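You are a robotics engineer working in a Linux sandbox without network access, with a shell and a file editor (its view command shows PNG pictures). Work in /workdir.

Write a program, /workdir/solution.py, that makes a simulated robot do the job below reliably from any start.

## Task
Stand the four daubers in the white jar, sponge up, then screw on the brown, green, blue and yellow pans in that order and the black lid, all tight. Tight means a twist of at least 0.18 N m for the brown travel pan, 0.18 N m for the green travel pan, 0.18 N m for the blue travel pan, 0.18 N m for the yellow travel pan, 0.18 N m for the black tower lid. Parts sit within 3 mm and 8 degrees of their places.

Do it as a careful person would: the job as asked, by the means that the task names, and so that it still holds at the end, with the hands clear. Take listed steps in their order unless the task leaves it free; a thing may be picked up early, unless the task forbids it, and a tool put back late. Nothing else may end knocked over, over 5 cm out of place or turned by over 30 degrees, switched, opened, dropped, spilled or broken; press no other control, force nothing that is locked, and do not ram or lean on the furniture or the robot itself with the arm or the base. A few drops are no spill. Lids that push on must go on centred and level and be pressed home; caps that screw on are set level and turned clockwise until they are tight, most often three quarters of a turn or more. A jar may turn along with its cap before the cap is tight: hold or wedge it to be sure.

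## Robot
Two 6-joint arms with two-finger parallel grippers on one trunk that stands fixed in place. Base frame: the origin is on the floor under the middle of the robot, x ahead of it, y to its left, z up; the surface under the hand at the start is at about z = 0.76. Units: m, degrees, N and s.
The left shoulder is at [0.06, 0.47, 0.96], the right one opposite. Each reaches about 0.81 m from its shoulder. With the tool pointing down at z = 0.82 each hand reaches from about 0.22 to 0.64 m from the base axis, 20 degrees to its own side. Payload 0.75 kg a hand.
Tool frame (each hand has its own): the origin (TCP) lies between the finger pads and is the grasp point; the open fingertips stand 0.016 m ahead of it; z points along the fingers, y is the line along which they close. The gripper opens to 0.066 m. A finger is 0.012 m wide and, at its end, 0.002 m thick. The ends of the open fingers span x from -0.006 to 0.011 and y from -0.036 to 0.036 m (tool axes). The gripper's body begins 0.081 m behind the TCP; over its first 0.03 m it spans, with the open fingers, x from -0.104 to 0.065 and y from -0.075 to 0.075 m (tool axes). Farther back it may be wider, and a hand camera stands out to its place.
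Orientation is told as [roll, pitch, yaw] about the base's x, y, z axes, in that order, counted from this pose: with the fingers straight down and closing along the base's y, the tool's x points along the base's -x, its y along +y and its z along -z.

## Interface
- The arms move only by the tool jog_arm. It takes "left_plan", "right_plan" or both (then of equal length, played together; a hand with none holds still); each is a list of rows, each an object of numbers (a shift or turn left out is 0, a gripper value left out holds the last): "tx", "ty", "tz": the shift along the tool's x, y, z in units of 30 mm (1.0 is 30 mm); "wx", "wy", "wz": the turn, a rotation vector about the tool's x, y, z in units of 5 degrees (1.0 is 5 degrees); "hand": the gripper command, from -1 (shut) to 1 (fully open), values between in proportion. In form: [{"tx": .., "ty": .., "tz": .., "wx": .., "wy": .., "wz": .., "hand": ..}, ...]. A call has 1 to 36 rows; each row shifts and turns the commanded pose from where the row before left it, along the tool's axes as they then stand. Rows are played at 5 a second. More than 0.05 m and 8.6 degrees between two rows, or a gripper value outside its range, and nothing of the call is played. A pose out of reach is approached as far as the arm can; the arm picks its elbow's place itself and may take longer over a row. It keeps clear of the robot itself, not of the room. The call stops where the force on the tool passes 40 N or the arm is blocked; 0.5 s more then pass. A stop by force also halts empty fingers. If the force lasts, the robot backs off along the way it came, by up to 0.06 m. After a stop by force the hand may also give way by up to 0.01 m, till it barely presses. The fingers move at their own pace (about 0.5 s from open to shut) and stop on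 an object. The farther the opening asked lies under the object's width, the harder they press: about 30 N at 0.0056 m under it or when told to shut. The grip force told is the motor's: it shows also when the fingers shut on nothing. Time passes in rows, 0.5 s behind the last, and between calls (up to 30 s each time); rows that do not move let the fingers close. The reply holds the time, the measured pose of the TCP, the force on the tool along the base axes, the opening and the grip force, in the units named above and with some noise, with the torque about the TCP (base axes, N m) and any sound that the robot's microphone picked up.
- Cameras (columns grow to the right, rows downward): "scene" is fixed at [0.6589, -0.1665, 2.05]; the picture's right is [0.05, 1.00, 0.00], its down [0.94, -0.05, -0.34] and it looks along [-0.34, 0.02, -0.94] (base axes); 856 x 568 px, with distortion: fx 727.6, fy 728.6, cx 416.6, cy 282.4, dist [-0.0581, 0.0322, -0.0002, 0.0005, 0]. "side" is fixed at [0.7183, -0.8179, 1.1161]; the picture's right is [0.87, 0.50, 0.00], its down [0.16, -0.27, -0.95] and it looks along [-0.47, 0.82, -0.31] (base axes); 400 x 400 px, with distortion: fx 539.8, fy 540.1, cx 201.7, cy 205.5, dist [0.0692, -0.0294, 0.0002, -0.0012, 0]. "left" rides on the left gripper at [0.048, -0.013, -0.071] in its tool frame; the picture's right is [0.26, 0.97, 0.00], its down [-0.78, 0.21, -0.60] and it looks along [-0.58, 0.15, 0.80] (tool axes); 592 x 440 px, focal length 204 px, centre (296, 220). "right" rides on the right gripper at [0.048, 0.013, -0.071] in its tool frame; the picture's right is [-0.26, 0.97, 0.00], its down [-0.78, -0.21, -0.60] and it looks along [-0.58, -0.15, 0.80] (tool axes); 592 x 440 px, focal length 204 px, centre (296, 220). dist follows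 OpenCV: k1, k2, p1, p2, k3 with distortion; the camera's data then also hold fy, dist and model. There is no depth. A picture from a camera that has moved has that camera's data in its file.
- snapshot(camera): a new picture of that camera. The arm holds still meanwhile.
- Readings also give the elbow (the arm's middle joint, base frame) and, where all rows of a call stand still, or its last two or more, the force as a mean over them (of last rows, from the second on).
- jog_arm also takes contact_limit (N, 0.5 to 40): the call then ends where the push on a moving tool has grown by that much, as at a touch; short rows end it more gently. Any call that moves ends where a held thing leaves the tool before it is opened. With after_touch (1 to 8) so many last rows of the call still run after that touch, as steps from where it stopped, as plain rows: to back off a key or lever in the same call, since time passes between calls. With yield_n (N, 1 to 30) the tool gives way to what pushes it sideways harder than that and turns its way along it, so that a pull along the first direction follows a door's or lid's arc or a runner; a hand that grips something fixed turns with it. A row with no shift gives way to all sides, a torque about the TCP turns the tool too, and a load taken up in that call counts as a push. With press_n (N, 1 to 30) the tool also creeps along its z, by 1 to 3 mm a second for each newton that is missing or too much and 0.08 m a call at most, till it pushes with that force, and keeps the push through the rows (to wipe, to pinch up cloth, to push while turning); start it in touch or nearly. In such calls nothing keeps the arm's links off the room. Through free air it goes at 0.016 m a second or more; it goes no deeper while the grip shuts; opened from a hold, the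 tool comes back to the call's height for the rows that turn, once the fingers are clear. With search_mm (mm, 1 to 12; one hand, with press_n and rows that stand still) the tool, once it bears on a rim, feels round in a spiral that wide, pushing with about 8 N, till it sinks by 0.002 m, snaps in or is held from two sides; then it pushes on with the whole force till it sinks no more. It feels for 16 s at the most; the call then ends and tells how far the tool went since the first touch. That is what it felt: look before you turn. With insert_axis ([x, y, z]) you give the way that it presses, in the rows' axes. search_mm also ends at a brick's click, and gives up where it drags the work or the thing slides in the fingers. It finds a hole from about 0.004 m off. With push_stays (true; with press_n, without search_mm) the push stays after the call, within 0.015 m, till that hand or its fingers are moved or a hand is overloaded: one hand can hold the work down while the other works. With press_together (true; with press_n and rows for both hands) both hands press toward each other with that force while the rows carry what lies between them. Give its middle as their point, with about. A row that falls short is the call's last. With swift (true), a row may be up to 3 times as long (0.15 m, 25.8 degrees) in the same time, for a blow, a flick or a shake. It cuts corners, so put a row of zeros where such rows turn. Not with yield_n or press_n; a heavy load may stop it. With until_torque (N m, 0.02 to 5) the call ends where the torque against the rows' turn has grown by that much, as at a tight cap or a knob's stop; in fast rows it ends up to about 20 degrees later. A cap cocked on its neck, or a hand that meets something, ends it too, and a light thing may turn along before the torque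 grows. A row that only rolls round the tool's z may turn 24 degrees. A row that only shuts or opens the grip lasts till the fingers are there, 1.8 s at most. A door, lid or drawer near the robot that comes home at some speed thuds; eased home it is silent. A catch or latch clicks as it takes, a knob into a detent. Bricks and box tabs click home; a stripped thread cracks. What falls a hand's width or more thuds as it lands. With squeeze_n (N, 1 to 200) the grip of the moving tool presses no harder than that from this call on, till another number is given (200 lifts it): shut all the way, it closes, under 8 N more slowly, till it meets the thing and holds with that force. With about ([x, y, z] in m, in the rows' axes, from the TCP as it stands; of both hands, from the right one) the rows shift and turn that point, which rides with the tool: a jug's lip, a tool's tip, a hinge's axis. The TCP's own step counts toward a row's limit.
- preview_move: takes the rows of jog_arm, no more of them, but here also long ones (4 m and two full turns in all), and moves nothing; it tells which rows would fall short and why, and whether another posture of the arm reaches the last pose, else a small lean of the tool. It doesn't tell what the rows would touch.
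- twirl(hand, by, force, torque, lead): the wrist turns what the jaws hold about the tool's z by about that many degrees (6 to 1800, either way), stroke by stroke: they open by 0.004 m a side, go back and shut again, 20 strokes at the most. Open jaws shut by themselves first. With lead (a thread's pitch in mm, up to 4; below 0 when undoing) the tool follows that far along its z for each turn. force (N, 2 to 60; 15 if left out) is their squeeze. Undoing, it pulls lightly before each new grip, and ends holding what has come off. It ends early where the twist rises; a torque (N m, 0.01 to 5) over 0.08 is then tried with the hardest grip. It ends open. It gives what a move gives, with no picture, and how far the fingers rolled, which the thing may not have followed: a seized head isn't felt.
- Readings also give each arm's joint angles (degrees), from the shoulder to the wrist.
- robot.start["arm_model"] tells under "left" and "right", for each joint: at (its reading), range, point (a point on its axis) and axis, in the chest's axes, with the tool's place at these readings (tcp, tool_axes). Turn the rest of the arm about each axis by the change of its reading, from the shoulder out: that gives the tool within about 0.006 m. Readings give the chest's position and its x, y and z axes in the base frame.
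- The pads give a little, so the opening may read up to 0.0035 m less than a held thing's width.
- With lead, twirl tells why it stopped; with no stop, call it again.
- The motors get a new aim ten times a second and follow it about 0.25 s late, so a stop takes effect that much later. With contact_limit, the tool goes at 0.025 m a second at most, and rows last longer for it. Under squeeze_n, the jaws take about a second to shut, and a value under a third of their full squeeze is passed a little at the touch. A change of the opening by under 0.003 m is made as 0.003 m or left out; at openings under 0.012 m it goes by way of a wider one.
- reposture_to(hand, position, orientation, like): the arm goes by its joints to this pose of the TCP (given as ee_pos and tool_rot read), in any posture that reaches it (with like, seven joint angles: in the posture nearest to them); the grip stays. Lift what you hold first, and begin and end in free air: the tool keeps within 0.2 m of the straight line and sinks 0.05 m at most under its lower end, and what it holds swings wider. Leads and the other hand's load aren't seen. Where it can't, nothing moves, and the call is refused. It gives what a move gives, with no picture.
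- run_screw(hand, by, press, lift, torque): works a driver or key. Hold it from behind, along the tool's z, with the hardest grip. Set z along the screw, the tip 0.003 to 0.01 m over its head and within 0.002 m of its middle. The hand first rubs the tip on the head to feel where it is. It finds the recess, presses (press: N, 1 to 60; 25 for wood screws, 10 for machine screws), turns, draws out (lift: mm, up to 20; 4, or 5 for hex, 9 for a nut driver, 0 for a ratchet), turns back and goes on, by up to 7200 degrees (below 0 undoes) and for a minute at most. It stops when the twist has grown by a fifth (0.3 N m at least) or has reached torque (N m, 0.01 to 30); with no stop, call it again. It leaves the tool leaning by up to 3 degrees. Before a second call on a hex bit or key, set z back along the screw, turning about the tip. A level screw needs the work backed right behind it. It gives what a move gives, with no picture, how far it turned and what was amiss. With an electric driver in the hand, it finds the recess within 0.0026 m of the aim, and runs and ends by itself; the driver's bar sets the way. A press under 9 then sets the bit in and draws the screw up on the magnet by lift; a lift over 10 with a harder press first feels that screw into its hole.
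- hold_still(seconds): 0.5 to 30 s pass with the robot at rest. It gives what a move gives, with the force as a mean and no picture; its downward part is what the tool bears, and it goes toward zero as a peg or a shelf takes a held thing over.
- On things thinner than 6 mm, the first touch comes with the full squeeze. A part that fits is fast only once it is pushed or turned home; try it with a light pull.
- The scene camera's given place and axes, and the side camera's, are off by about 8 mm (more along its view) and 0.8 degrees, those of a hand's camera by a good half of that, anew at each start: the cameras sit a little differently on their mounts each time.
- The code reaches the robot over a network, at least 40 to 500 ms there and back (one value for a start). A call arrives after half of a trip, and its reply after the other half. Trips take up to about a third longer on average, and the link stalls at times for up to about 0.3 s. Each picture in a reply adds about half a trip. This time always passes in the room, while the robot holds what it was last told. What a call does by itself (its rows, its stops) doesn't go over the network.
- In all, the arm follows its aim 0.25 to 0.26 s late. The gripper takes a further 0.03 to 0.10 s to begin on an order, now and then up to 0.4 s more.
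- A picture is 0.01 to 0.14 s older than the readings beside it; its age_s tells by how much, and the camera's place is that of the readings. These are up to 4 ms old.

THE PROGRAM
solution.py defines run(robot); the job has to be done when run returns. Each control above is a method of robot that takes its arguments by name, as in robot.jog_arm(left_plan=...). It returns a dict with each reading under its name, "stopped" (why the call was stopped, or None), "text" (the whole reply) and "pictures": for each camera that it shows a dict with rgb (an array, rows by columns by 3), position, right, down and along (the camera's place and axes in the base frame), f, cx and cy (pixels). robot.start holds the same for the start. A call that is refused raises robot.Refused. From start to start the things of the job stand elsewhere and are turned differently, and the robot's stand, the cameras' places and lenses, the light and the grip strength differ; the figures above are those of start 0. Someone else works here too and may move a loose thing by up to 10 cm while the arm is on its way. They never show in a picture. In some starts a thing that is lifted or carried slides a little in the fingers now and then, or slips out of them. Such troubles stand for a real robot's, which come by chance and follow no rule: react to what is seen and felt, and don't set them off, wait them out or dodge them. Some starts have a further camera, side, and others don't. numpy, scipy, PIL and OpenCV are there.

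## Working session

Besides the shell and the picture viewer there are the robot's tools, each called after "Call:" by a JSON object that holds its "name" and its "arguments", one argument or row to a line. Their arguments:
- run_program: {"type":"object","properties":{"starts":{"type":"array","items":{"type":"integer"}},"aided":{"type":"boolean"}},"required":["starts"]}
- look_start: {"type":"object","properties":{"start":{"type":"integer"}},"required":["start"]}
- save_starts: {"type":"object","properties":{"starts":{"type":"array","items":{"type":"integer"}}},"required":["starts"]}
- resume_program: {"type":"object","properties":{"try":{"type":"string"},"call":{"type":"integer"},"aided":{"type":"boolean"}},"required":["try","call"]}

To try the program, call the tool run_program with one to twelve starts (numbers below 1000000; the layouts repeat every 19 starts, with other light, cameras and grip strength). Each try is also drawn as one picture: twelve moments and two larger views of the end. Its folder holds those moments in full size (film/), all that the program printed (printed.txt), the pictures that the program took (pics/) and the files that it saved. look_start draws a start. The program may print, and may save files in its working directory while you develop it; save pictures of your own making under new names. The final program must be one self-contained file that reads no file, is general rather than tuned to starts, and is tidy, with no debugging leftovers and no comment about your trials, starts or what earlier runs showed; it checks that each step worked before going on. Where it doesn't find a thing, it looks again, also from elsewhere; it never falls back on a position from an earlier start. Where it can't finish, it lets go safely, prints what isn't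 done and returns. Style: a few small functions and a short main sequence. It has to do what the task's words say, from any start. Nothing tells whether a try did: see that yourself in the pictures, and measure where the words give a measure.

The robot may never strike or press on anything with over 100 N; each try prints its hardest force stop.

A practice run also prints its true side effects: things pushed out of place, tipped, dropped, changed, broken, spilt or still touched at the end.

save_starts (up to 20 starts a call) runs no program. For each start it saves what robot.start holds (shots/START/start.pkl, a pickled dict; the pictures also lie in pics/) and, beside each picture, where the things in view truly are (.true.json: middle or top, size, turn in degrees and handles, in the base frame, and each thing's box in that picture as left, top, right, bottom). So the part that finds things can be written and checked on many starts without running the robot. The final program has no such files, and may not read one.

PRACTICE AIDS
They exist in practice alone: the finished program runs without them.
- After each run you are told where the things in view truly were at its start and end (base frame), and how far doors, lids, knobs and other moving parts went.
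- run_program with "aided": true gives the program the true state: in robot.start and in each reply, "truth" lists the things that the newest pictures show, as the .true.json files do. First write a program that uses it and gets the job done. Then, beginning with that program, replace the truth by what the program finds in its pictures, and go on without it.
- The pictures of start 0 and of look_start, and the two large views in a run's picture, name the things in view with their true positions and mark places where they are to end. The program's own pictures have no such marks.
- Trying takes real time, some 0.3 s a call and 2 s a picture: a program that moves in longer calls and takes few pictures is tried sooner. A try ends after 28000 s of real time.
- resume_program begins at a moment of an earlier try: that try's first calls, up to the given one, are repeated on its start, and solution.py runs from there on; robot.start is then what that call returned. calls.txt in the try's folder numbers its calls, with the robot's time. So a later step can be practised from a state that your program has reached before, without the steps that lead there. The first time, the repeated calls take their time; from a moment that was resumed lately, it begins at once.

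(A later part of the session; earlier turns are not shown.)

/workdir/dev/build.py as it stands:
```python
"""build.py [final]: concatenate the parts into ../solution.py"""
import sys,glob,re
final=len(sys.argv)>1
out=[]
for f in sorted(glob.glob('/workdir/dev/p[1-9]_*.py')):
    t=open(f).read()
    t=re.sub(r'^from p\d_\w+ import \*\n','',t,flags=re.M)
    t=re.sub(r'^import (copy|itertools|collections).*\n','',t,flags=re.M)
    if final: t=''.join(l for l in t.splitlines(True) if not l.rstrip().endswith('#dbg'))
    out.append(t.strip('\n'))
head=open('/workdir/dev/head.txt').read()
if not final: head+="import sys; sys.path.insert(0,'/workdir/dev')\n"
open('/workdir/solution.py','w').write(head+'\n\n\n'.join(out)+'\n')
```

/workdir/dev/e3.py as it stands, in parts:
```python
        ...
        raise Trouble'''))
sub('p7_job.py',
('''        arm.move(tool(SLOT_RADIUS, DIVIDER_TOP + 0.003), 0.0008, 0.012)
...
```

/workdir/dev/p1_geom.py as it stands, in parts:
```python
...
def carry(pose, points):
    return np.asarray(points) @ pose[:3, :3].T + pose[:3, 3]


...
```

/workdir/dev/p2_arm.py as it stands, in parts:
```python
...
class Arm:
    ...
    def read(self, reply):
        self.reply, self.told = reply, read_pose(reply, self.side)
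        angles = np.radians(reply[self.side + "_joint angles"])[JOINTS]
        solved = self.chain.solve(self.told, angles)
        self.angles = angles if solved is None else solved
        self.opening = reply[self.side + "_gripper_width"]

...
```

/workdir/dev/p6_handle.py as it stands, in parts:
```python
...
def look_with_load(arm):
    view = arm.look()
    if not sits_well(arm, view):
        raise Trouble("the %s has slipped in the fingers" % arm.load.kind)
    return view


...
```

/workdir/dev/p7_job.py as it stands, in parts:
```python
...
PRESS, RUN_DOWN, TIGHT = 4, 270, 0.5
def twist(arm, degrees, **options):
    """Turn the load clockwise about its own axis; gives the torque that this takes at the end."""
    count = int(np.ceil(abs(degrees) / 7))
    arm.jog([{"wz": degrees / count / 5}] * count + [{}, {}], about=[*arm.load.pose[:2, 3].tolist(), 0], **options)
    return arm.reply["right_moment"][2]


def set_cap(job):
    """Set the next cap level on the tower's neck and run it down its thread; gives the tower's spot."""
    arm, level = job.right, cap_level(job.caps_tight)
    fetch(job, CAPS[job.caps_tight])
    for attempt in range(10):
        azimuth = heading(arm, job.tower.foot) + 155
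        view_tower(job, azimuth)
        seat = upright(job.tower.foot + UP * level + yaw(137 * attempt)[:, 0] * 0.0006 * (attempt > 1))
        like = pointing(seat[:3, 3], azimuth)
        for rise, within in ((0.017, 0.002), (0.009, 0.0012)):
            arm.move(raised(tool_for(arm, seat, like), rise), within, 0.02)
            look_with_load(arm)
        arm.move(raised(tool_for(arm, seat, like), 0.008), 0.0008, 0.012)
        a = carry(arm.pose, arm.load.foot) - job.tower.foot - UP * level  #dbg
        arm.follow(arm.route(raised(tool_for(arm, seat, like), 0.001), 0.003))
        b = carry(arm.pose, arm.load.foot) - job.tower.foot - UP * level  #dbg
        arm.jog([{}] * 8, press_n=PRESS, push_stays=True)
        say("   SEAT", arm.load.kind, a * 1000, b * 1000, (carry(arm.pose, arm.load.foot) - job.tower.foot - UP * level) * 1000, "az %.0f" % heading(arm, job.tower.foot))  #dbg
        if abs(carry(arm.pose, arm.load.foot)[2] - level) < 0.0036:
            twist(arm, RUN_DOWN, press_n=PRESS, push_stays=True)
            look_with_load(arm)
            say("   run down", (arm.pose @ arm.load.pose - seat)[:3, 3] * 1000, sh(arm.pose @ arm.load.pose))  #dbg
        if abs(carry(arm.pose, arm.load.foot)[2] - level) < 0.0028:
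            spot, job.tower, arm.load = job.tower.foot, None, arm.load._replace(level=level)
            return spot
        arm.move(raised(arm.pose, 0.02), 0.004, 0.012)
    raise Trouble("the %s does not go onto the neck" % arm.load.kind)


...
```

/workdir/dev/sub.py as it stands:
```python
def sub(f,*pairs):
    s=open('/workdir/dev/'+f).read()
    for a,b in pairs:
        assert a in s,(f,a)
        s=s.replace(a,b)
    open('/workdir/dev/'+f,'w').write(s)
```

```bash
cd /workdir/dev; cat p3_parts.py p4_find.py p5_plan.py
```

```text
from p2_arm import *
import collections

# ---------------------------------------------------------------- the parts
# Each is a turned shape with its foot at the origin: corners of its profile (radius and height in mm), and for
# each face between two corners how strongly it stands out from the board in the part's own tone.

PAN = [(0, 0, 0), (26.5, 0, 0), (27.1, 2.3, 1), (27.1, 12.4, 0), (27, 13.5, 0), (24.2, 13.5, 0), (24.2, 18.55, 0),
       (22.05, 18.55, 1), (0, 18.55, 0)]
SPONGE = [(7.25, 18.9, 1), (7.25, 24.2, 1), (4.6, 28, 1), (0, 28, 0)]
PROFILES = {
    "jar": [(0, 0, 1), (27.05, 1.2, 1), (27.05, 28.7, 1), (24.2, 28.7, 1), (24.2, 34, 1), (22.2, 34, 0.6),
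            (22.2, 4.8, -1), (0, 4.8, 0)],
    "lid": [(0, 0, -1), (26.9, 0.1, -1), (26.9, 12.3, -1), (25.6, 13.7, -1), (0, 13.7, 0)],
    "dauber": [(0, 0, -1), (7, 0.5, -1), (7, 18.9, 1)] + SPONGE,
    "sponge": [(0, 0, 0), (7, 0.5, 0), (7, 18.9, 1)] + SPONGE,
    "brown": PAN, "green": PAN, "blue": PAN, "yellow": PAN}
TONES = {"jar": [1, 0, 0], "lid": [0.2, 0.6, 0.2], "dauber": [0, 1, 0], "brown": [1, -0.5, -0.5],
         "green": [-0.4, 1, -0.6], "blue": [-0.8, 0, 0.8], "yellow": [0.5, 0.5, -1], "sponge": [1, 1, -2]}

# How far a fit may turn (about x, y, z) and shift a part from the pose that it starts with.
RESTING = np.array([0.005, 0.005, 0.1, 0.02, 0.02, 0.0002])
HELD = np.array([0.03, 0.03, 0.03, 0.003, 0.003, 0.0005])
FREE = np.array([0.1, 0.1, 0.1, 0.02, 0.02, 0.005])


def profile(kind):
    return np.array(PROFILES[kind], float) * [0.001, 0.001, 1]


def height(kind):
    return profile(kind)[:, 1].max()


def radius(kind):
    return profile(kind)[:, 0].max()


class Part(collections.namedtuple("Part", "kind pose level")):
    """A loose part, or the tower by its top part, whose foot is then level above the jar's."""

    @property
    def foot(self):
        return carry(self.pose, -UP * self.level)

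    @property
    def top(self):
        return carry(self.pose, UP * height(self.kind))

    @property
    def tilt(self):
        return np.degrees(np.arccos(min(self.pose[2, 2], 1)))

    def at(self, pose):
        return self._replace(pose=pose)


def first_face(kind, eye, rays):
    """Distance along each ray (in the part's frame) to the first face it meets, and that face's level; else 0."""
    corners = profile(kind)
    (r0, z0, level), (r1, z1, _) = corners[:-1].T, corners[1:].T
    z1 = np.where(z1 == z0, z1 + 1e-6, z1)
    slope, rays = (r1 - r0) / (z1 - z0), rays[..., None, :]
    start, rate = r0 + slope * (eye[2] - z0), slope * rays[..., 2]
    a, b = (rays[..., :2] ** 2).sum(-1) - rate ** 2, rays[..., :2] @ eye[:2] - start * rate
    square = b ** 2 - a * (eye[:2] @ eye[:2] - start ** 2)
    hits = (-b + np.array([1, -1]).reshape((2,) + (1,) * b.ndim) * np.sqrt(np.maximum(square, 0))) / a
    share = (eye[2] + hits * rays[..., 2] - z0) / (z1 - z0)
    hits = np.where((square > 0) & (share >= 0) & (share <= 1), hits, np.inf).min(0)
    return hits.min(-1), np.where(np.isfinite(hits.min(-1)), level[hits.argmin(-1)], 0)


def outline(kind, view, pose):
    """Points of the part (in its frame) that show as an edge, and there the way in the picture to the higher tone."""
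    corners, eye = profile(kind), carry(inverse(pose), view.pose[:3, 3])
    angles = np.linspace(0, 2 * np.pi, 72 if radius(kind) > 0.01 else 28, endpoint=False)
    around = np.stack([np.cos(angles), np.sin(angles), 0 * angles], 1)
    points = [r * around + z * UP for r, z, _ in corners[1:-1]]
    along = [np.cross(UP, around)] * len(points)
    for (r0, z0, _), (r1, z1, _) in zip(corners, corners[1:]):
        if r0 == r1 and z1 - z0 > 0.004 and norm(eye[:2]) > r0:
            heights = np.arange(z0 + 0.001, z1, 0.002)[:, None]
            for angle in np.arctan2(eye[1], eye[0]) + np.array([1, -1]) * np.arccos(r0 / norm(eye[:2])):
                points.append(r0 * np.array([np.cos(angle), np.sin(angle), 0]) + heights * UP)
                along.append(UP + 0 * heights)
    points, along = np.vstack(points), np.vstack(along)
    pixels = view.project(carry(pose, points))
    normals = unit(view.project(carry(pose, points + along * 1e-4)) - pixels)[:, ::-1] * [1, -1]
    rays = view.rays(pixels + np.array([0.1, -0.1, 1.5, -1.5])[:, None, None] * normals)
    _, levels = first_face(kind, eye, rays @ (pose[:3, :3].T @ view.pose[:3, :3]).T)
    step, wide = levels[0] - levels[1], levels[2] - levels[3]
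    distance, _ = first_face(kind, eye, points - eye)
    keep = (np.abs(step) > 0.3) & (step * wide > 0) & (distance > 0.995)
    return points[keep], (normals * np.sign(step)[:, None])[keep]


def tone(view, kind):
    """The picture in the part's own tone. A sponge is often shaded, so it goes by its hue alone."""
    rgb = 100 * np.log(cv2.GaussianBlur(view.rgb, (0, 0), 0.7).clip(0) + 25) if kind == "sponge" else view.rgb
    return cv2.GaussianBlur(rgb @ np.float32(TONES[kind]), (0, 0), 0.7)


def fit_part(kind, view, pose, doubt, reaches=(6, 4, 2.5, 2)):
    """Fit the part's tilt and place to its edges. Gives the pose and the share of its edges that were found."""
    image, change = tone(view, kind), np.zeros(6)
    for reach in reaches:
        points, normals = outline(kind, view, nudged(pose, change))
        pixels = view.project(carry(nudged(pose, change), points))
        shown = view.shows(pixels)
        if shown.sum() < 12:
            return pose, 0.0
        points, normals = points[shown], normals[shown]
        found, slope = find_edges(view, image, pixels[shown], normals, reach)

        def misses(x):
            return ((view.project(carry(nudged(pose, x), points)) - found) * normals).sum(1)

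        clear = np.minimum(1, slope / 3)
        for width in (reach / 2, reach / 4):
            weight = clear / np.sqrt(1 + (misses(change) / width) ** 2)
            change, _ = gauss_newton(lambda x: np.r_[weight * misses(x), x / doubt], change, 1)
    close = max(0.8, 0.0007 * view.f / norm((view.pose - pose)[:3, 3]))
    return nudged(pose, change), float(np.mean(clear * (np.abs(misses(change)) < close)))


def divider_angle(view, jar, level=0.0256):
    """The turn, in degrees about the jar's axis, of the bright cross that divides it, and how clearly it shows."""
    angles = np.radians(np.arange(0, 360, 1.0))
    spokes = np.stack([np.cos(angles), np.sin(angles), 0 * angles], 1)[:, None]
    points = spokes * np.linspace(0.005, 0.019, 12)[:, None] + level * UP
    beside = np.cross(UP, spokes) * 0.0022
    on, one, other = view.sample(view.project(carry(jar, [points, points + beside, points - beside])), tone(view, "jar"))
    ridge = np.clip(np.log((on + 10) / (np.maximum(one, other) + 10)), -0.2, 0.5).reshape(4, 90, -1).mean((0, 2))
    return float(ridge.argmax()), float(ridge.max())
from p3_parts import *

# ---------------------------------------------------------------- finding the parts
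# Colours are told against the board's grey: log brightness, log red over green and log blue over green.

COLOURS = {"jar": (0.3, 0.045, -0.045), "dauber": (0.35, 0.07, -0.135), "lid": (-0.8, 0.045, 0.01),
           "brown": (-0.3, 0.34, -0.33), "green": (-0.32, -0.38, -0.68), "blue": (0.05, -0.44, 0.34),
           "yellow": (-0.08, 0.22, -1.1), "body": (-1.05, 0.03, 0.02)}
SPREADS = {"jar": (0.15, 0.05, 0.05), "dauber": (0.33, 0.055, 0.05), "lid": (0.25, 0.08, 0.08),
           "body": (0.3, 0.1, 0.1)}
RINGS = {"jar": (21.5, 25.5, 31, 37), "dauber": (0, 4.6, 9.5, 13), "lid": (0, 25, 31, 38)}
PAN_RINGS = (0, 20, 25, 32)
AREA, CELL = np.array([0.21, 0.38]), 0.0015


def at_height(spots, level):
    return np.concatenate([spots, np.full(spots.shape[:-1] + (1,), level)], -1)


def likeness(view, kind):
    """For each pixel, from 0 to 1, how much it has the part's colour."""
    pixels = view.project(at_height(lattice(np.arange(-0.1, 0.1, 0.007), np.arange(-0.25, 0.25, 0.007)), 0))
    board = view.sample(pixels[view.shows(pixels)] if view.shows(pixels).sum() > 20 else pixels)
    colourful = np.ptp(np.log(board + 8), axis=1)
    board = board[colourful <= max(0.25, np.percentile(colourful, 20))]
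    grey = np.median(board[board.mean(1) >= np.percentile(board.mean(1), 35)], 0)
    ratio = np.log((cv2.GaussianBlur(view.rgb, (0, 0), 0.8).clip(0) + 8) / (grey + 8))
    colour = np.stack([ratio.mean(2), ratio[..., 0] - ratio[..., 1], ratio[..., 2] - ratio[..., 1]], 2)
    off = (colour - COLOURS[kind]) / SPREADS.get(kind, (0.35, 0.1, 0.13))
    return np.float32(np.exp(-(off ** 2).sum(2) / 2) * view.free)


def spot_tops(view, kind, level, count):
    """The likeliest places of the part's top at this height, each with a score."""
    xs, ys = (np.arange(-half, half, CELL) for half in AREA)
    spots = at_height(lattice(xs, ys), level).reshape(len(xs), len(ys), 3)
    pixels = view.project(spots)
    image = view.sample(pixels, likeness(view, kind)) * np.float32(view.shows(pixels))
    out = np.hypot(*np.mgrid[-26:27, -26:27]) * CELL * 1000
    a, b, c, d = RINGS.get(kind, PAN_RINGS)
    inner, outer = (out >= a) & (out <= b), (out >= c) & (out <= d)
    score = cv2.filter2D(image, -1, np.float32(inner / inner.sum() - outer / outer.sum()))
    peaks = (score == cv2.dilate(score, np.ones((int(b / 1.5) * 2 + 1,) * 2))) & (score > 0.15)
    return sorted(zip(score[peaks], spots[peaks]), key=lambda peak: -peak[0])[:count]


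def beyond_board(place):
    return place[:2] - np.clip(place[:2], -BOARD_HALF, BOARD_HALF)


def ground(place):
    return -BOARD_THICK if beyond_board(place).any() else 0.0


def lying(azimuth):
    return yaw(azimuth) @ turn([0, np.pi / 2, 0])


def lying_azimuths(view, sponge):
    """The ways in which a lying dauber with this sponge may point, going by its dark body."""
    body = at_height(lattice(np.linspace(-0.021, -0.007, 8), np.linspace(-0.005, 0.005, 5)), 0)
    points = np.array([sponge + body @ yaw(azimuth).T for azimuth in range(0, 360, 5)])
    dark = view.sample(view.project(points), likeness(view, "body")).mean(1)
    return 5 * dark.argmax() + np.array([0, -12, 12]) if dark.max() > 0.33 else []


def resting_poses(kind, view, top, level):
    """The ways in which the part, so high on a tower, can rest with its top on the line of sight to this point."""
    pixel, reach = view.project(top), 0.0235 if kind == "dauber" else height(kind)

    def under(rotation, foot):
        on_top = view.on_plane(pixel, foot + rotation[2, 2] * (level + reach))
        return frame(rotation, on_top - rotation[:, 2] * reach)

    place = under(np.eye(3), 0)[:3, 3]
    gaps = np.abs(place[:2]) - BOARD_HALF
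    gap, outward = gaps.max(), np.eye(3)[gaps.argmax()] * np.sign(place[gaps.argmax()])
    poses = [under(np.eye(3), foot) for foot, fits in ((0, gap < 0.006), (-BOARD_THICK, gap > radius(kind) - 0.007))
             if fits]
    if kind == "dauber":
        foot = ground(place) + radius(kind)
        poses += [under(lying(azimuth), foot) for azimuth in lying_azimuths(view, view.on_plane(pixel, foot))]
    elif -0.006 < gap < 0.035:
        tilt = np.arctan2(BOARD_THICK, radius(kind) + max(gap - 0.18 * (level + reach), 0))
        poses.append(under(turn(np.cross(UP, outward) * tilt), radius(kind) * np.sin(tilt) - BOARD_THICK))
    return poses


def lettered(view, lid):
    """Whether the lid's white lettering shows on it."""
    spots = lattice(*[np.arange(-0.024, 0.024, 0.001)] * 2)
    out = np.hypot(*spots.T)
    grey = view.sample(view.project(carry(lid, at_height(spots, height("lid"))))).mean(1)
    return np.percentile(grey[out < 0.016], 92) > 1.3 * np.percentile(grey[(out > 0.02) & (out < 0.024)], 85)


def fit_resting(kind, view, pose):
    reach = max(5, round(min(0.008, radius(kind) * 0.7) * view.f / norm((view.pose - pose)[:3, 3])))
    return fit_part(kind, view, pose, RESTING, sorted({reach, 5, 3, 2}, reverse=True))


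def still_there(view, part):
    """The part, fitted anew, if the view shows it within a few millimetres of its place; else None."""
    pose, quality = fit_resting(part.kind, view, part.pose)
    ring = np.array([yaw(degrees)[:, 0] for degrees in range(0, 360, 20)]) * np.mean(RINGS.get(part.kind, PAN_RINGS)[:2])
    colour = view.sample(view.project(carry(pose, ring / 1000 + UP * (height(part.kind) - 0.002))), likeness(view, part.kind))
    say("   still", part.kind, "q %.2f colour %.2f" % (quality, colour.mean()), (pose - part.pose)[:3, 3] * 1000)  #dbg
    sure = quality > 0.45 and colour.mean() > 0.25 and norm((pose - part.pose)[:3, 3]) < 0.006
    return part.at(pose) if sure else None


def find_parts(kind, view, level=0.0):
    """The parts of this kind that rest in the view, likeliest first."""
    found = []
    for score, top in spot_tops(view, kind, height(kind) + level, 8):
        fits = [fit_resting(kind, view, pose) for pose in resting_poses(kind, view, top, level)]
        pose, quality = max(fits, key=lambda fit: fit[1], default=(None, 0))
        sure = score * quality > (0.12 if kind in ("jar", "lid") else 0.25) and quality > 0.4
        if sure and (kind != "lid" or lettered(view, pose)):
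            found.append((score * quality, Part(kind, pose, level)))
    return [part for _, part in sorted(found, key=lambda f: -f[0])]
from p4_find import *

# ---------------------------------------------------------------- grips and ways that keep clear of things

ROLL_AXIS = 0.003
HOVER = 0.055
# For each kind: the height on its axis at which it is gripped, and the opening with which the fingers come.
GRIPS = {"jar": (0.014, 0.066), "dauber": (0.0185, 0.026), "cap": (0.0095, 0.066)}
Grip = collections.namedtuple("Grip", "along opening lean")


def box(low, high, step=0.012):
    sides = [np.linspace(a, b, int((b - a) / step) + 2) for a, b in zip(low, high)]
    return np.stack(np.meshgrid(*sides), -1).reshape(-1, 3)


HAND_BODY = np.vstack([
    box([-0.022, -0.075, -0.1], [0.028, 0.075, -0.07]), box([0.04, -0.026, -0.087], [0.065, 0.026, -0.062]),
    box([-0.022, -0.025, -0.2], [0.028, 0.025, -0.1], 0.025),
    box([-0.021, -0.021, -0.023], [0.021, 0.021, 0]) @ turn([0, np.radians(25), 0]).T + [-0.0825, 0, -0.105]])
FINGER_BODY = np.array([(x, y, z) for z, back, front, thick in (
    (16, -4, 10, 3), (10, -6, 11, 5), (4, -8, 12, 8), (-8, -11, 14, 13), (-25, -17, 18, 18), (-45, -20, 25, 25))
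    for x in np.linspace(back, front, 4) for y in (0, thick)]) / 1000
# The robot keeps this box round its hand off the platform that carries the arms.
HAND_GUARD, PLATFORM_FRONT, PLATFORM_TOP = box([-0.043, -0.075, -0.13], [0.047, 0.075, -0.05], 0.03), 0.159, 0.85


def pointing(place, azimuth, lean=0.0):
    """The tool's pose with its fingers down and then leaned toward the azimuth."""
    return frame(yaw(azimuth) @ turn([0, -np.radians(lean), 0]) @ DOWNWARD, place)


def raised(pose, rise):
    return upright(UP * rise) @ pose


def grip_pose(pose, grip, azimuth):
    """Where the tool is when it holds a part that has this pose."""
    return pose @ pointing(UP * grip.along, azimuth, grip.lean) @ upright([-ROLL_AXIS, 0, -0.012])


def fingers(opening):
    one = FINGER_BODY + [0, opening / 2, 0]
    return np.vstack([one, one * [1, -1, 1]])


def shell(part):
    """Points round the foot and the top of a part."""
    ring = np.array([yaw(degrees)[:, 0] for degrees in range(0, 360, 30)]) * radius(part.kind)
    return carry(part.pose, np.vstack([ring - UP * part.level, ring + UP * height(part.kind)]))


def gap_to(points, parts):
    """The least distance from these points to the parts, each taken as upright columns."""
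    gap = 1.0
    for part in parts:
        top = shell(part)[:, 2].max()
        for middle in np.linspace(part.foot, part.top, 1 if part.tilt < 3 else 3):
            aside = np.hypot(*(points - middle)[:, :2].T) - radius(part.kind)
            gap = min(gap, np.maximum(aside, points[:, 2] - top).min())
    return gap


def clearance(arm, tool, opening, parts):
    """How far the hand stays from the parts, the board and the robot's platform."""
    body = carry(tool, HAND_BODY)
    guard = carry(inverse(arm.base) @ tool, np.vstack([HAND_GUARD, HAND_BODY]))
    front = PLATFORM_FRONT + 0.03 * norm(tool[:2, 2])
    off_platform = np.maximum(guard[:, 0] - front, guard[:, 2] - PLATFORM_TOP).min()
    off_board = np.maximum(body[:, 2], (np.abs(body[:, :2]) - BOARD_HALF).max(1)).min()
    return min(gap_to(np.vstack([body, carry(tool, fingers(opening))]), parts), off_platform, off_board,
               body[:, 2].min() + BOARD_THICK)


def best_azimuth(arm, part, grip, others, spare):
    """The best way round to have this grip on the part, within reach and clear of the others; or None."""
    ranked = []
    for azimuth in range(0, 360, 10):
        tool = grip_pose(part.pose, grip, azimuth)
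        if tool[2, 2] > -0.5 or abs(tool[2, 1]) > 0.4 or arm.spare_reach(tool) < spare:
            continue
        gap = clearance(arm, tool, grip.opening, others)
        if gap > 0.003 and all(norm(change_between(failed, tool) * np.repeat([2, 60], 3)) > 1 for failed in arm.failed_grips):
            tips_and_sight = carry(tool, [[0, grip.opening / 2, 0], [0, -grip.opening / 2, 0], [-0.06, 0, 0]])
            outside = sum(norm(beyond_board(point)) for point in tips_and_sight)
            backward = tool[:2, 0] @ unit((tool[:3, 3] - arm.shoulder)[:2])
            ranked.append((3 * backward + 100 * outside + 30 * abs(tool[2, 1]) - 1000 * min(gap, 0.012), azimuth, tool))
    for _, azimuth, tool in sorted(ranked, key=lambda r: r[0]):
        if all(arm.posture(raised(tool, rise)) is not None for rise in (0, HOVER + 0.015)):
            return azimuth
    return None


def grip_for(part, lean=0.0):
    along, opening = GRIPS.get(part.kind, GRIPS["cap"])
    return Grip(0.012 if part.tilt > 45 else along, opening, lean)


def travel(arm, goal, parts, within=0.012):
    """Take the hand and its load to the goal, passing over all the parts."""
    start, end = arm.pose, arm.posture(goal)
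    if end is None:
        raise Trouble("a pose is out of the %s arm's reach" % arm.side)
    if norm((goal - start)[:2, 3]) > 0.012 or norm(change_between(start, goal)[:3]) > 0.1:
        points = np.vstack([HAND_BODY, fingers(arm.opening)] + ([shell(arm.load)] if arm.load else []))
        hang = max(-(points @ arm.model(angles, arm.errors)[2, :3]).min() for angles in np.linspace(arm.angles, end, 9))
        level = hang + max([0.0] + [part.top[2] for part in parts]) + 0.012
        if start[2, 3] < level - 0.003:
            arm.move(raised(start, level - start[2, 3]), 0.005)
        if goal[2, 3] < level - 0.003:
            arm.move(raised(goal, level - goal[2, 3]))
    arm.move(goal, within)


def lower(arm, goal):
    """Go down to the goal, or till the load bears on something."""
    stalls = 0
    while stalls < 2 and arm.pose[2, 3] > goal[2, 3] + 0.0015:
        before = arm.pose[2, 3]
        step = min(before - goal[2, 3], 0.008)
        arm.follow(arm.route(raised(goal, before - goal[2, 3] - step), 0.004))
        stalls = stalls + 1 if before - arm.pose[2, 3] < 0.3 * step else 0


def heading(arm, place):
    way = place - arm.shoulder
    return np.degrees(np.arctan2(way[1], way[0]))
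```

```bash
cd /workdir; grep -h -E "SEAT|run down" runs/03[23]_*/dbg.txt runs/029*/dbg.txt | cut -c1-200
```

```text
   SEAT brown [0.6 0.2 7.6] [ 0.8 -0.4  3.2] [3.8 3.  3. ] az 47
   run down [4.2 3.2 0.2] [ 12.  -18.4  29.4] tilt [-1.4 -0.8]
   SEAT green [-0.3 -0.3  7.9] [-1.1 -1.7  1.6] [1.9 1.5 1.6] az 47
   run down [4.6 0.9 0.4] [ 12.8 -20.5  43.5] tilt [-1.3 -1.9]
   SEAT blue [0.1 0.4 9. ] [0.  0.1 2. ] [3.3 3.4 2. ] az 47
   run down [5.9 0.6 0.3] [ 13.5 -21.7  57.5] tilt [-1.3 -2.1]
   SEAT yellow [-0.8 -0.1  7.9] [0.3 0.7 1.9] [1.8 2.1 1.7] az 47
   run down [5.1 2.4 0.5] [ 12.1 -20.6  71.7] tilt [-1.1 -1.8]
   SEAT lid [-0.7 -0.3  8. ] [0.2 0.9 2.7] [2.3 3.4 2.5] az 47
   run down [3.3 2.6 0.3] [ 10.3 -20.4  85.5] tilt [-0.9 -0.7]
   SEAT brown [-0.5 -0.6  8.7] [0.7 0.7 1.9] [2.7 3.6 1.8] az 58
   run down [4.8 4.3 0.4] [-40.4 -11.7  29.6] tilt [-1.7 -1.7]
   SEAT green [-0.4  0.5  8.5] [ 0.6 -0.   1.7] [2.2 2.8 1.6] az 58
   run down [4.1 3.7 0.3] [-43.4 -12.1  43.5] tilt [-2.2 -1.7]
   SEAT blue [-0.1 -0.7  6.5] [0.8 0.4 1.6] [2.6 4.1 1.2] az 58
   run down [-0.2  7.8  0.8] [-48.8  -7.3  58. ] tilt [2.3 0.8]
   SEAT yellow [0.1 0.3 7.1] [0.6 1.4 4.6] [2.7 4.5 2. ] az 58
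   run down [4.7 3.4 0.5] [-44.  -12.   71.7] tilt [-2.1 -1.9]
   SEAT brown [ 0.2 -0.2  7.9] [ 0.8 -0.1  2.3] [2.9 2.1 2. ] az 51
   run down [5.9 2.4 3.2] [-38.3 -57.4  32.4] tilt [-5.8 -5.4]
   SEAT green [-0.7  0.3  7.4] [ 0.3 -1.5  2.2] [2.9 1.6 1.8] az 51
   run down [6.  1.5 0.6] [-37.9 -57.3  43.7] tilt [-2.1 -1.7]
   SEAT blue [-0.3  0.7  9.4] [ 1.  -0.   2.2] [1.9 1.2 2. ] az 51
   run down [5.7 3.4 0.6] [-37.  -54.   57.9] tilt [-0.8 -1.8]
   SEAT yellow [-0.3 -0.1  7.2] [-0.1 -0.8  2.7] [1.8 1.7 2.7] az 51
   run down [4.6 2.  0.3] [-37.4 -54.   71.6] tilt [-1.2 -0.6]
   SEAT lid [-0.5  0.4  8.4] [ 0.2 -0.8  2.7] [1.3 0.3 2.6] az 51
   run down [5.2 0.  0.8] [-36.5 -54.7  86.1] tilt [-1.6 -0.9]grep: runs/029*/dbg.txt: No such file or directory
```

```bash
cd /workdir/dev; cat > e4.py <<'EOF'
from sub import sub
sub('p7_job.py',
("""        if abs(carry(arm.pose, arm.load.foot)[2] - level) < 0.0036:
            twist(arm, RUN_DOWN, press_n=PRESS, push_stays=True)
            look_with_load(arm)
""","""        gap = abs(carry(arm.pose, arm.load.foot)[2] - level)
        if gap < 0.0036:
            twist(arm, RUN_DOWN, press_n=PRESS, push_stays=True)
            look_with_load(arm)
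            gap = min(gap, abs(carry(arm.pose, arm.load.foot)[2] - level))
"""),
("""        if abs(carry(arm.pose, arm.load.foot)[2] - level) < 0.0028:
""","""        if gap < 0.0029:
"""))
EOF
python e4.py && python build.py && python -c "import ast;ast.parse(open('/workdir/solution.py').read())" && ls /workdir/runs | tail -12; ls hook.py
```

```text
029_start14
029_start6
029_start9
030_start9
031_start9
032_start1
032_start12
032_start14
032_start3
032_start5
032_start6
033_start3ls: cannot access 'hook.py': No such file or directory
```

Call:
{"name": "run_program", "arguments": {
  "starts": [0,2,3,4,6,7],
  "aided": true
}}

```text
start 0: the program ran to its end; ended at 1403 s after 615 calls; force stops 0; side effects: none; picture: runs/034_start0/film.png
truly, at the start (base frame, m): white dauber jar middle [0.312, -0.082, 0.783], turned -116.0 degrees; dauber middle [0.27, -0.209, 0.78], turned -97.0 degrees; dauber middle [0.473, 0.045, 0.774], turned -143.0 degrees; dauber middle [0.367, -0.216, 0.78], turned -169.0 degrees; dauber middle [0.307, 0.074, 0.78], turned -167.0 degrees; brown travel pan middle [0.419, -0.317, 0.775], turned -124.0 degrees; green travel pan middle [0.435, -0.154, 0.775], turned -65.0 degrees; blue travel pan middle [0.267, -0.309, 0.775], turned -112.0 degrees; yellow travel pan middle [0.273, 0.015, 0.775], turned 79.0 degrees; black tower lid middle [0.337, -0.422, 0.773], turned -137.0 degrees; grey project board middle [0.353, -0.159, 0.763], turned -89.0 degrees; fine red paintbrush middle [0.574, -0.141, 0.768], turned -33.0 degrees
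truly, at the end (base frame, m): white dauber jar middle [0.317, -0.078, 0.783], turned -175.0 degrees; dauber middle [0.328, -0.088, 0.784], turned -126.0 degrees; dauber middle [0.305, -0.069, 0.784], turned 84.0 degrees; dauber middle [0.326, -0.067, 0.784], turned 158.0 degrees; dauber middle [0.309, -0.09, 0.784], turned 46.0 degrees; brown travel pan middle [0.317, -0.078, 0.805], turned 73.0 degrees; green travel pan middle [0.317, -0.078, 0.819], turned 139.0 degrees; blue travel pan middle [0.317, -0.078, 0.833], turned 107.0 degrees; yellow travel pan middle [0.317, -0.078, 0.847], turned -61.0 degrees; black tower lid middle [0.317, -0.078, 0.858], turned 56.0 degrees; grey project board middle [0.353, -0.158, 0.763], turned -89.0 degrees
Trouble: stopped in row 5 (right hand): the held thing left the tool; the commanded pose is now the measured one
The daubers are in the jar, and the pans and the lid are on and tight.

start 2: the program ran to its end; ended at 1259 s after 662 calls; force stops 0; side effects: none; picture: runs/034_start2/film.png
truly, at the start (base frame, m): white dauber jar middle [0.299, 0.03, 0.783], turned 17.0 degrees; dauber middle [0.363, -0.167, 0.78], turned 167.0 degrees; dauber middle [0.376, 0.149, 0.78], turned 80.0 degrees; dauber middle [0.478, -0.072, 0.774], turned 89.0 degrees; dauber middle [0.368, -0.041, 0.78], turned -136.0 degrees; brown travel pan middle [0.441, -0.132, 0.775], turned 122.0 degrees; green travel pan middle [0.311, 0.182, 0.775], turned -24.0 degrees; blue travel pan middle [0.286, -0.152, 0.775], turned 123.0 degrees; yellow travel pan middle [0.475, 0.179, 0.773], turned 81.0 degrees; black tower lid middle [0.269, -0.235, 0.773], turned -85.0 degrees; grey project board middle [0.348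, 0.007, 0.763], turned -90.0 degrees; blue card offcut middle [0.565, 0.47, 0.76], turned 14.0 degrees; empty cellophane sleeve middle [0.642, 0.299, 0.76], its own corners [[0.569, 0.324, 0.76], [0.589, 0.242, 0.761], [0.715, 0.274, 0.762], [0.695, 0.356, 0.762]], 100% lying open; fine red paintbrush middle [0.574, -0.041, 0.768], turned -33.0 degrees; ochre pastel lid middle [0.751, 0.227, 0.772], turned -4.0 degrees; ochre pastel pan middle [0.751, 0.227, 0.767], turned -4.0 degrees
truly, at the end (base frame, m): white dauber jar middle [0.302, -0.046, 0.783], turned -85.0 degrees; dauber middle [0.31, -0.037, 0.784], turned 97.0 degrees; dauber middle [0.291, -0.039, 0.784], turned -52.0 degrees; dauber middle [0.293, -0.056, 0.784], turned 13.0 degrees; dauber middle [0.312, -0.055, 0.784], turned 129.0 degrees; brown travel pan middle [0.302, -0.046, 0.805], turned -106.0 degrees; green travel pan middle [0.302, -0.046, 0.819], turned 138.0 degrees; blue travel pan middle [0.302, -0.046, 0.833], turned -43.0 degrees; yellow travel pan middle [0.302, -0.046, 0.847], turned -21.0 degrees; black tower lid middle [0.302, -0.046, 0.858], turned 141.0 degrees; blue card offcut middle [0.565, 0.47, 0.76], turned 14.0 degrees
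The daubers are in the jar, and the pans and the lid are on and tight.

start 3: the program ran to its end; ended at 1615 s after 700 calls; force stops 0; side effects: none; picture: runs/034_start3/film.png
truly, at the start (base frame, m): white dauber jar middle [0.347, -0.073, 0.783], turned -15.0 degrees; dauber middle [0.261, -0.1, 0.767], turned 91.0 degrees; dauber middle [0.424, -0.096, 0.78], turned -28.0 degrees; dauber middle [0.526, -0.156, 0.774], turned -180.0 degrees; dauber middle [0.48, 0.039, 0.78], turned 126.0 degrees; brown travel pan middle [0.514, -0.238, 0.774], turned 92.0 degrees; green travel pan middle [0.32, 0.146, 0.775], turned -118.0 degrees; blue travel pan middle [0.395, -0.18, 0.775], turned 89.0 degrees; yellow travel pan middle [0.498, 0.113, 0.775], turned 0.0 degrees; black tower lid middle [0.438, -0.273, 0.773], turned 71.0 degrees; grey project board middle [0.395, -0.033, 0.763], turned -90.0 degrees; fine red paintbrush middle [0.624, -0.091, 0.768], turned -33.0 degrees
truly, at the end (base frame, m): white dauber jar middle [0.36, -0.07, 0.783], turned -56.0 degrees; dauber middle [0.363, -0.057, 0.784], turned 45.0 degrees; dauber middle [0.374, -0.072, 0.784], turned -51.0 degrees; dauber middle [0.346, -0.067, 0.784], turned 160.0 degrees; dauber middle [0.358, -0.086, 0.784], turned 18.0 degrees; brown travel pan middle [0.36, -0.07, 0.805], turned 178.0 degrees; green travel pan middle [0.36, -0.07, 0.819], turned 24.0 degrees; blue travel pan middle [0.36, -0.07, 0.833], turned -42.0 degrees; yellow travel pan middle [0.36, -0.07, 0.847], turned -35.0 degrees; black tower lid middle [0.36, -0.07, 0.858], turned -48.0 degrees
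Trouble: the dauber is not where it was
The daubers are in the jar, and the pans and the lid are on and tight.

start 4: the program ran to its end; ended at 1401 s after 693 calls; force stops 0; side effects: none; picture: runs/034_start4/film.png
truly, at the start (base frame, m): white dauber jar middle [0.382, -0.124, 0.783], turned 98.0 degrees; dauber middle [0.445, 0.082, 0.78], turned -33.0 degrees; dauber middle [0.457, -0.093, 0.78], turned -25.0 degrees; dauber middle [0.414, 0.049, 0.78], turned -175.0 degrees; dauber middle [0.373, 0.032, 0.78], turned -20.0 degrees; brown travel pan middle [0.283, -0.35, 0.775], turned 116.0 degrees; green travel pan middle [0.296, 0.0, 0.775], turned -50.0 degrees; blue travel pan middle [0.257, -0.125, 0.775], turned -92.0 degrees; yellow travel pan middle [0.297, 0.09, 0.775], turned -171.0 degrees; black tower lid middle [0.442, -0.399, 0.771], turned 167.0 degrees; grey project board middle [0.352, -0.129, 0.763], turned -85.0 degrees; empty cellophane sleeve middle [0.642, 0.199, 0.76], its own corners [[0.569, 0.224, 0.76], [0.589, 0.142, 0.761], [0.715, 0.173, 0.762], [0.695, 0.256, 0.762]], 100% lying open; fine red paintbrush middle [0.574, -0.141, 0.768], turned -33.0 degrees; blue card offcut middle [0.565, 0.37, 0.76], turned 14.0 degrees
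truly, at the end (base frame, m): white dauber jar middle [0.348, -0.087, 0.783], turned 54.0 degrees; dauber middle [0.334, -0.087, 0.784], turned -76.0 degrees; dauber middle [0.363, -0.084, 0.784], turned -125.0 degrees; dauber middle [0.351, -0.099, 0.784], turned 110.0 degrees; dauber middle [0.347, -0.072, 0.784], turned -95.0 degrees; brown travel pan middle [0.348, -0.087, 0.805], turned -9.0 degrees; green travel pan middle [0.348, -0.087, 0.819], turned 149.0 degrees; blue travel pan middle [0.348, -0.087, 0.833], turned 146.0 degrees; yellow travel pan middle [0.348, -0.087, 0.847], turned -125.0 degrees; black tower lid middle [0.348, -0.087, 0.858], turned -2.0 degrees; grey project board middle [0.352, -0.129, 0.763], turned -86.0 degrees; blue card offcut middle [0.565, 0.37, 0.76], turned 14.0 degrees
Trouble: the jar has been moved
The daubers are in the jar, and the pans and the lid are on and tight.

start 6: the program ran to its end; ended at 1233 s after 673 calls; force stops 0; side effects: none; picture: runs/034_start6/film.png
truly, at the start (base frame, m): white dauber jar middle [0.381, -0.093, 0.783], turned -44.0 degrees; dauber middle [0.222, -0.106, 0.767], turned 95.0 degrees; dauber middle [0.341, 0.098, 0.78], turned -112.0 degrees; dauber middle [0.426, 0.194, 0.78], turned -17.0 degrees; dauber middle [0.426, 0.062, 0.78], turned 127.0 degrees; brown travel pan middle [0.457, -0.272, 0.775], turned -97.0 degrees; green travel pan middle [0.364, 0.162, 0.775], turned 65.0 degrees; blue travel pan middle [0.464, -0.15, 0.775], turned 81.0 degrees; yellow travel pan middle [0.27, -0.04, 0.775], turned 58.0 degrees; black tower lid middle [0.354, -0.305, 0.771], turned 77.0 degrees; grey project board middle [0.352, -0.035, 0.763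], turned -89.0 degrees; fine red paintbrush middle [0.574, -0.041, 0.768], turned -33.0 degrees
truly, at the end (base frame, m): white dauber jar middle [0.378, -0.091, 0.783], turned -67.0 degrees; dauber middle [0.385, -0.078, 0.784], turned -171.0 degrees; dauber middle [0.366, -0.086, 0.784], turned -13.0 degrees; dauber middle [0.371, -0.104, 0.784], turned 72.0 degrees; dauber middle [0.392, -0.095, 0.784], turned 93.0 degrees; brown travel pan middle [0.378, -0.091, 0.805], turned 97.0 degrees; green travel pan middle [0.378, -0.091, 0.819], turned 18.0 degrees; blue travel pan middle [0.378, -0.091, 0.833], turned -88.0 degrees; yellow travel pan middle [0.378, -0.091, 0.847], turned -79.0 degrees; black tower lid middle [0.378, -0.091, 0.858], turned -86.0 degrees; blue card offcut middle [0.565, 0.47, 0.76], turned 14.0 degrees; navy card middle [0.59, -0.47, 0.76], turned -4.0 degrees
The daubers are in the jar, and the pans and the lid are on and tight.

start 7: the program ran to its end; ended at 332 s after 181 calls; force stops 0; side effects: none; picture: runs/034_start7/film.png
truly, at the start (base frame, m): white dauber jar middle [0.402, 0.15, 0.783], turned -173.0 degrees; dauber middle [0.456, 0.065, 0.78], turned -125.0 degrees; dauber middle [0.53, -0.184, 0.774], turned 93.0 degrees; dauber middle [0.322, -0.087, 0.78], turned -45.0 degrees; dauber middle [0.432, -0.225, 0.78], turned 149.0 degrees; brown travel pan middle [0.379, -0.153, 0.775], turned 5.0 degrees; green travel pan middle [0.444, -0.077, 0.775], turned 61.0 degrees; blue travel pan middle [0.347, -0.276, 0.775], turned 35.0 degrees; yellow travel pan middle [0.39, 0.065, 0.775], turned 9.0 degrees; black tower lid middle [0.313, -0.365, 0.771], turned -2.0 degrees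; grey project board middle [0.394, -0.091, 0.763], turned -92.0 degrees; fine red paintbrush middle [0.624, -0.091, 0.768], turned -33.0 degrees
truly, at the end (base frame, m): white dauber jar middle [0.323, -0.015, 0.783], turned 175.0 degrees; dauber middle [0.456, 0.065, 0.78], turned -125.0 degrees; dauber middle [0.53, -0.184, 0.774], turned 93.0 degrees; dauber middle [0.397, -0.014, 0.78], turned -23.0 degrees; dauber middle [0.432, -0.225, 0.78], turned 149.0 degrees; brown travel pan middle [0.379, -0.153, 0.775], turned 5.0 degrees; green travel pan middle [0.444, -0.077, 0.775], turned 61.0 degrees; blue travel pan middle [0.347, -0.276, 0.775], turned 35.0 degrees; yellow travel pan middle [0.39, 0.065, 0.775], turned 9.0 degrees; black tower lid middle [0.313, -0.365, 0.771], turned -2.0 degrees; grey project board middle [0.394, -0.091, 0.763], turned -92.0 degrees; fine red paintbrush middle [0.624, -0.091, 0.768], turned -33.0 degrees; glass craft mat middle [0.74, -0.083, 0.762], turned -90.0 degrees; landscape card middle [0.748, -0.138, 0.767], turned -136.0 degrees; empty cellophane sleeve middle [0.692, 0.249, 0.76], its own corners [[0.619, 0.274, 0.76], [0.639, 0.192, 0.761], [0.765, 0.223, 0.762], [0.745, 0.306, 0.762]], 100% lying open
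Trouble: the dauber has slipped in the fingers
Trouble: the dauber has slipped in the fingers
Trouble: the dauber has slipped in the fingers
Trouble: the dauber has slipped in the fingers
Not done: 4 daubers are not in the jar; not on and tight: brown, green, blue, yellow, lid.
```

```bash
cd /workdir; cat runs/034_start7/dbg.txt | cut -c1-220 | tail -70; grep -B8 -A12 TROUBLE runs/034_start0/dbg.txt | cut -c1-200
```

```text
calibrated left 3 3 [-1.3  1.4  5.9] [-0.   0.1 -0.2 -0.3  1.9 -1.2  0.   0.1  0.5] [  4.1 -25.4   0.8]
calibrated right 3 3 [ 0.1  5.3 -0. ] [ 0.  -0.2 -0.  -2.1 -0.4 -0.   0.  -0.1  0.5] [ -3.8 -20.2  -1. ]
survey jar[ -2 241] bro[-12 -62] gre[50 17] blu[ -39 -186] yel[-10 156] lid[ -69 -277]t8 dau[  44 -132] dau[140 -86] dau[-72   2] dau[ 56 159]
== step 0 0 call 18 pic 8
move jar left Grip(along=0.014, opening=0.066, lean=12) 310 to [-75.  75.   0.]
   seen jar [ -1.9 241.4  -0. ] tilt [ 0.1 -0.1] moved [ 0.3 -0.  -0. ]
   grip 0.0526 32.0 [-0.3 -0.5  0.3]
   load 10 [ 6.7 -0.1 26.3] tilt [-11.9   0.4] was [ 5.6 -0.1 26. ] tilt [-12.    0.4] q 0.85
survey jar[-74  74] bro[-12 -62] gre[50 17] blu[ -39 -186] yel[-10 156] lid[ -69 -277]t8 dau[  44 -132] dau[140 -86] dau[-72   2] dau[ 56 159]
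== step 0 0 call 41 pic 11
   look 12 [-3.4 -0.8  0.3]
   seen dauber [-71.9   0.7  -0. ] tilt [0. 0.] moved [ 0.2 -1.  -0. ]
   grip 0.0137 16.2 [0.9 0.3 0.7]
   load 13 [ 4.4  0.3 31.2] tilt [-0.1 -0.2] was [ 4.   0.1 31.2] tilt [-0.2 -0.3] q 0.40
TROUBLE the dauber has slipped in the fingers at call 55 pic 13
   load 14 [ 4.3 -0.1 31.1] tilt [-0.1 -0.3] was [ 4.   0.1 31.2] tilt [-0.2 -0.3] q 1.00
survey jar[-74  74] bro[-12 -62] gre[50 17] blu[ -39 -186] yel[-10 156] lid[ -69 -277]t8 dau[  44 -132] dau[140 -86] dau[ 0 78] dau[ 56 159]
== step 0 0 call 72 pic 15
   seen dauber [-0.3 76.9  0. ] tilt [0.1 0. ] moved [-0.  -0.8  0. ]
   move 1.2 [-3.8  0.8 -4.2] [ 2.5 -0.1  1.4] [-3.3  0.4 -2.6] [2.  0.1 1.1] [-1.6  0.4 -0.3] [ 0.3  0.1 -1.7] [-0.   0.4  2.2] [-1.1  0.2  0.8] 0.4
   grip 0.0137 16.2 [ 0.5 -0.3  2.5]
   load 17 [ 3.5  0.  33. ] tilt [0.1 0.2] was [ 3.5 -0.1 33. ] tilt [0.1 0.2] q 0.43
TROUBLE the dauber has slipped in the fingers at call 91 pic 17
   load 18 [ 3.3 -0.3 32.9] tilt [0.2 0.2] was [ 3.5 -0.1 33. ] tilt [0.1 0.2] q 1.00
   look 20 [ 0.5  0.8 -1.2]
   look 23 [0.8 0.9 1.2]
survey jar[-73  73] bro[-12 -63] blu[ -39 -187] lid[ -69 -277]t8 gre[50 16] dau[  44 -133] dau[141 -88] dau[ 56 158] dau[ 2 78] yel[-10 155]
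== step 0 0 call 118 pic 23
   seen dauber [ 1.8 77.8 -0. ] tilt [-0.   0.1] moved [ 0.1 -0.1  0. ]
   move 1.0 [-0.6  0.1 -2. ] [ 0.2  0.8 -2.9] [1.4 0.7 1.8] [-1.   0.7  1.4] [-0.2 -0.8  3.1] [2.8 0.1 2.2] [-1.4  0.4 -2.7] [ 0.7 -0.1 -1.1] 0.2
   grip 0.0137 12.9 [ 0.3 -0.2 -0.7]
   load 25 [ 3.9  0.  29.8] tilt [-0. -0.] was [ 3.4  0.  29.8] tilt [-0.1 -0. ] q 0.43
TROUBLE the dauber has slipped in the fingers at call 137 pic 25
   load 26 [ 3.8 -0.3 29.7] tilt [-0.1 -0.2] was [ 3.4  0.  29.8] tilt [-0.1 -0. ] q 1.00
survey jar[-74  74] bro[-12 -62] gre[50 17] blu[ -39 -186] yel[-10 156] lid[ -69 -277]t8 dau[  44 -132] dau[140 -86] dau[-76 -14] dau[ 56 159]
== step 0 0 call 152 pic 27
   seen dauber [-75.7 -15.6  -0. ] tilt [ 0.1 -0. ] moved [ 0.4 -1.1  0. ]
   move 1.0 [ 1.3 -0.3 -1.3] [ 1.2 -0.3 -1.2] [-0.8  0.8 -1.2] [-0.7 -0.3 -1.1] 0.3
   grip 0.0137 12.9 [-1.4 -0.4 -1. ]
   load 29 [ 1.6  0.1 29.5] tilt [0.4 0.1] was [ 1.5 -0.  29.5] tilt [0.4 0. ] q 0.44
TROUBLE the dauber has slipped in the fingers at call 167 pic 29
   load 30 [ 1.5 -0.2 29.5] tilt [0.5 0. ] was [ 1.5 -0.  29.5] tilt [0.4 0. ] q 1.00
 5:0.35/-0.17 6.25:0.31/-0.24 7.5:0.33/-0.25 8.75:0.33/-0.27 10:0.41/-0.30 11.25:0.37/-0.30 12.5:0.37/-0.31 13.75:0.36/-0.27 15:0.40/-0.28 16.25:0.37/-0.39 17.5:0.68/-0.57
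   load 50 [ 1.5  0.1 22.5] tilt [ 1.1 -0.4] was [ 1.3 -0.1 22.6] tilt [ 1.4 -0.2] q 0.98
   seen brown [-34.3  77.2  29.2] tilt [ 0. -0.] moved [ 0.4  0.8 -0. ]
   tower [-34.4  77.3  28.2] tilt [-0.  -0.6] level 29.2 q 1.00
survey bro[-36  78] gre[81  4] blu[ -88 -149] yel[-78 175] lid[ -19 -263]
== step 4 1 call 295 pic 52
   seen green [82.2  3.6  0. ] tilt [-0. -0.] moved [ 0.8 -0.3  0. ]
   grip 0.0524 30.1 [ 1.4  0.  -0.3]
TROUBLE stopped in row 5 (right hand): the held thing left the tool; the commanded pose is now the measured one at call 306 pic 53
survey bro[-35  77] gre[67  8] blu[ -88 -149] yel[-78 175] lid[ -20 -262]t12
== step 4 1 call 311 pic 54
   seen green [68.1  7.8  0.1] tilt [-0. -0.] moved [ 0.8 -0.4  0.1]
   grip 0.0529 30.3 [-1.2 -0.  -0.2]
   load 56 [ 2.7  0.2 21.6] tilt [ 0.  -0.2] was [ 1.8 -0.  21.3] tilt [0.2 0. ] q 0.96
   seen brown [-34.2  77.1  29.2] tilt [0. 0.] moved [ 1.2 -0.4 -0. ]
   load 57 [ 2.5  0.2 21.9] tilt [ 0.4 -0.7] was [ 2.7  0.2 21.6] tilt [ 0.  -0.2] q 1.00
   load 58 [ 2.4  0.1 22.1] tilt [ 0.5 -0.6] was [ 2.5  0.2 21.9] tilt [ 0.4 -0.7] q 1.00
   SEAT green [ 0.3 -0.5  7.5] [1.  0.8 1.5] [2.9 3.6 1.9] az 54
   load 59 [ 2.6  0.2 21.9] tilt [ 0.7 -0.6] was [ 2.4  0.1 22.1] tilt [ 0.5 -0.6] q 0.97
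   run down [4.1 4.  0.3] [-30.2  81.1  43.5] tilt [-1.7 -1. ]
   look 60 [-1.1  1.2 -0.3]
```

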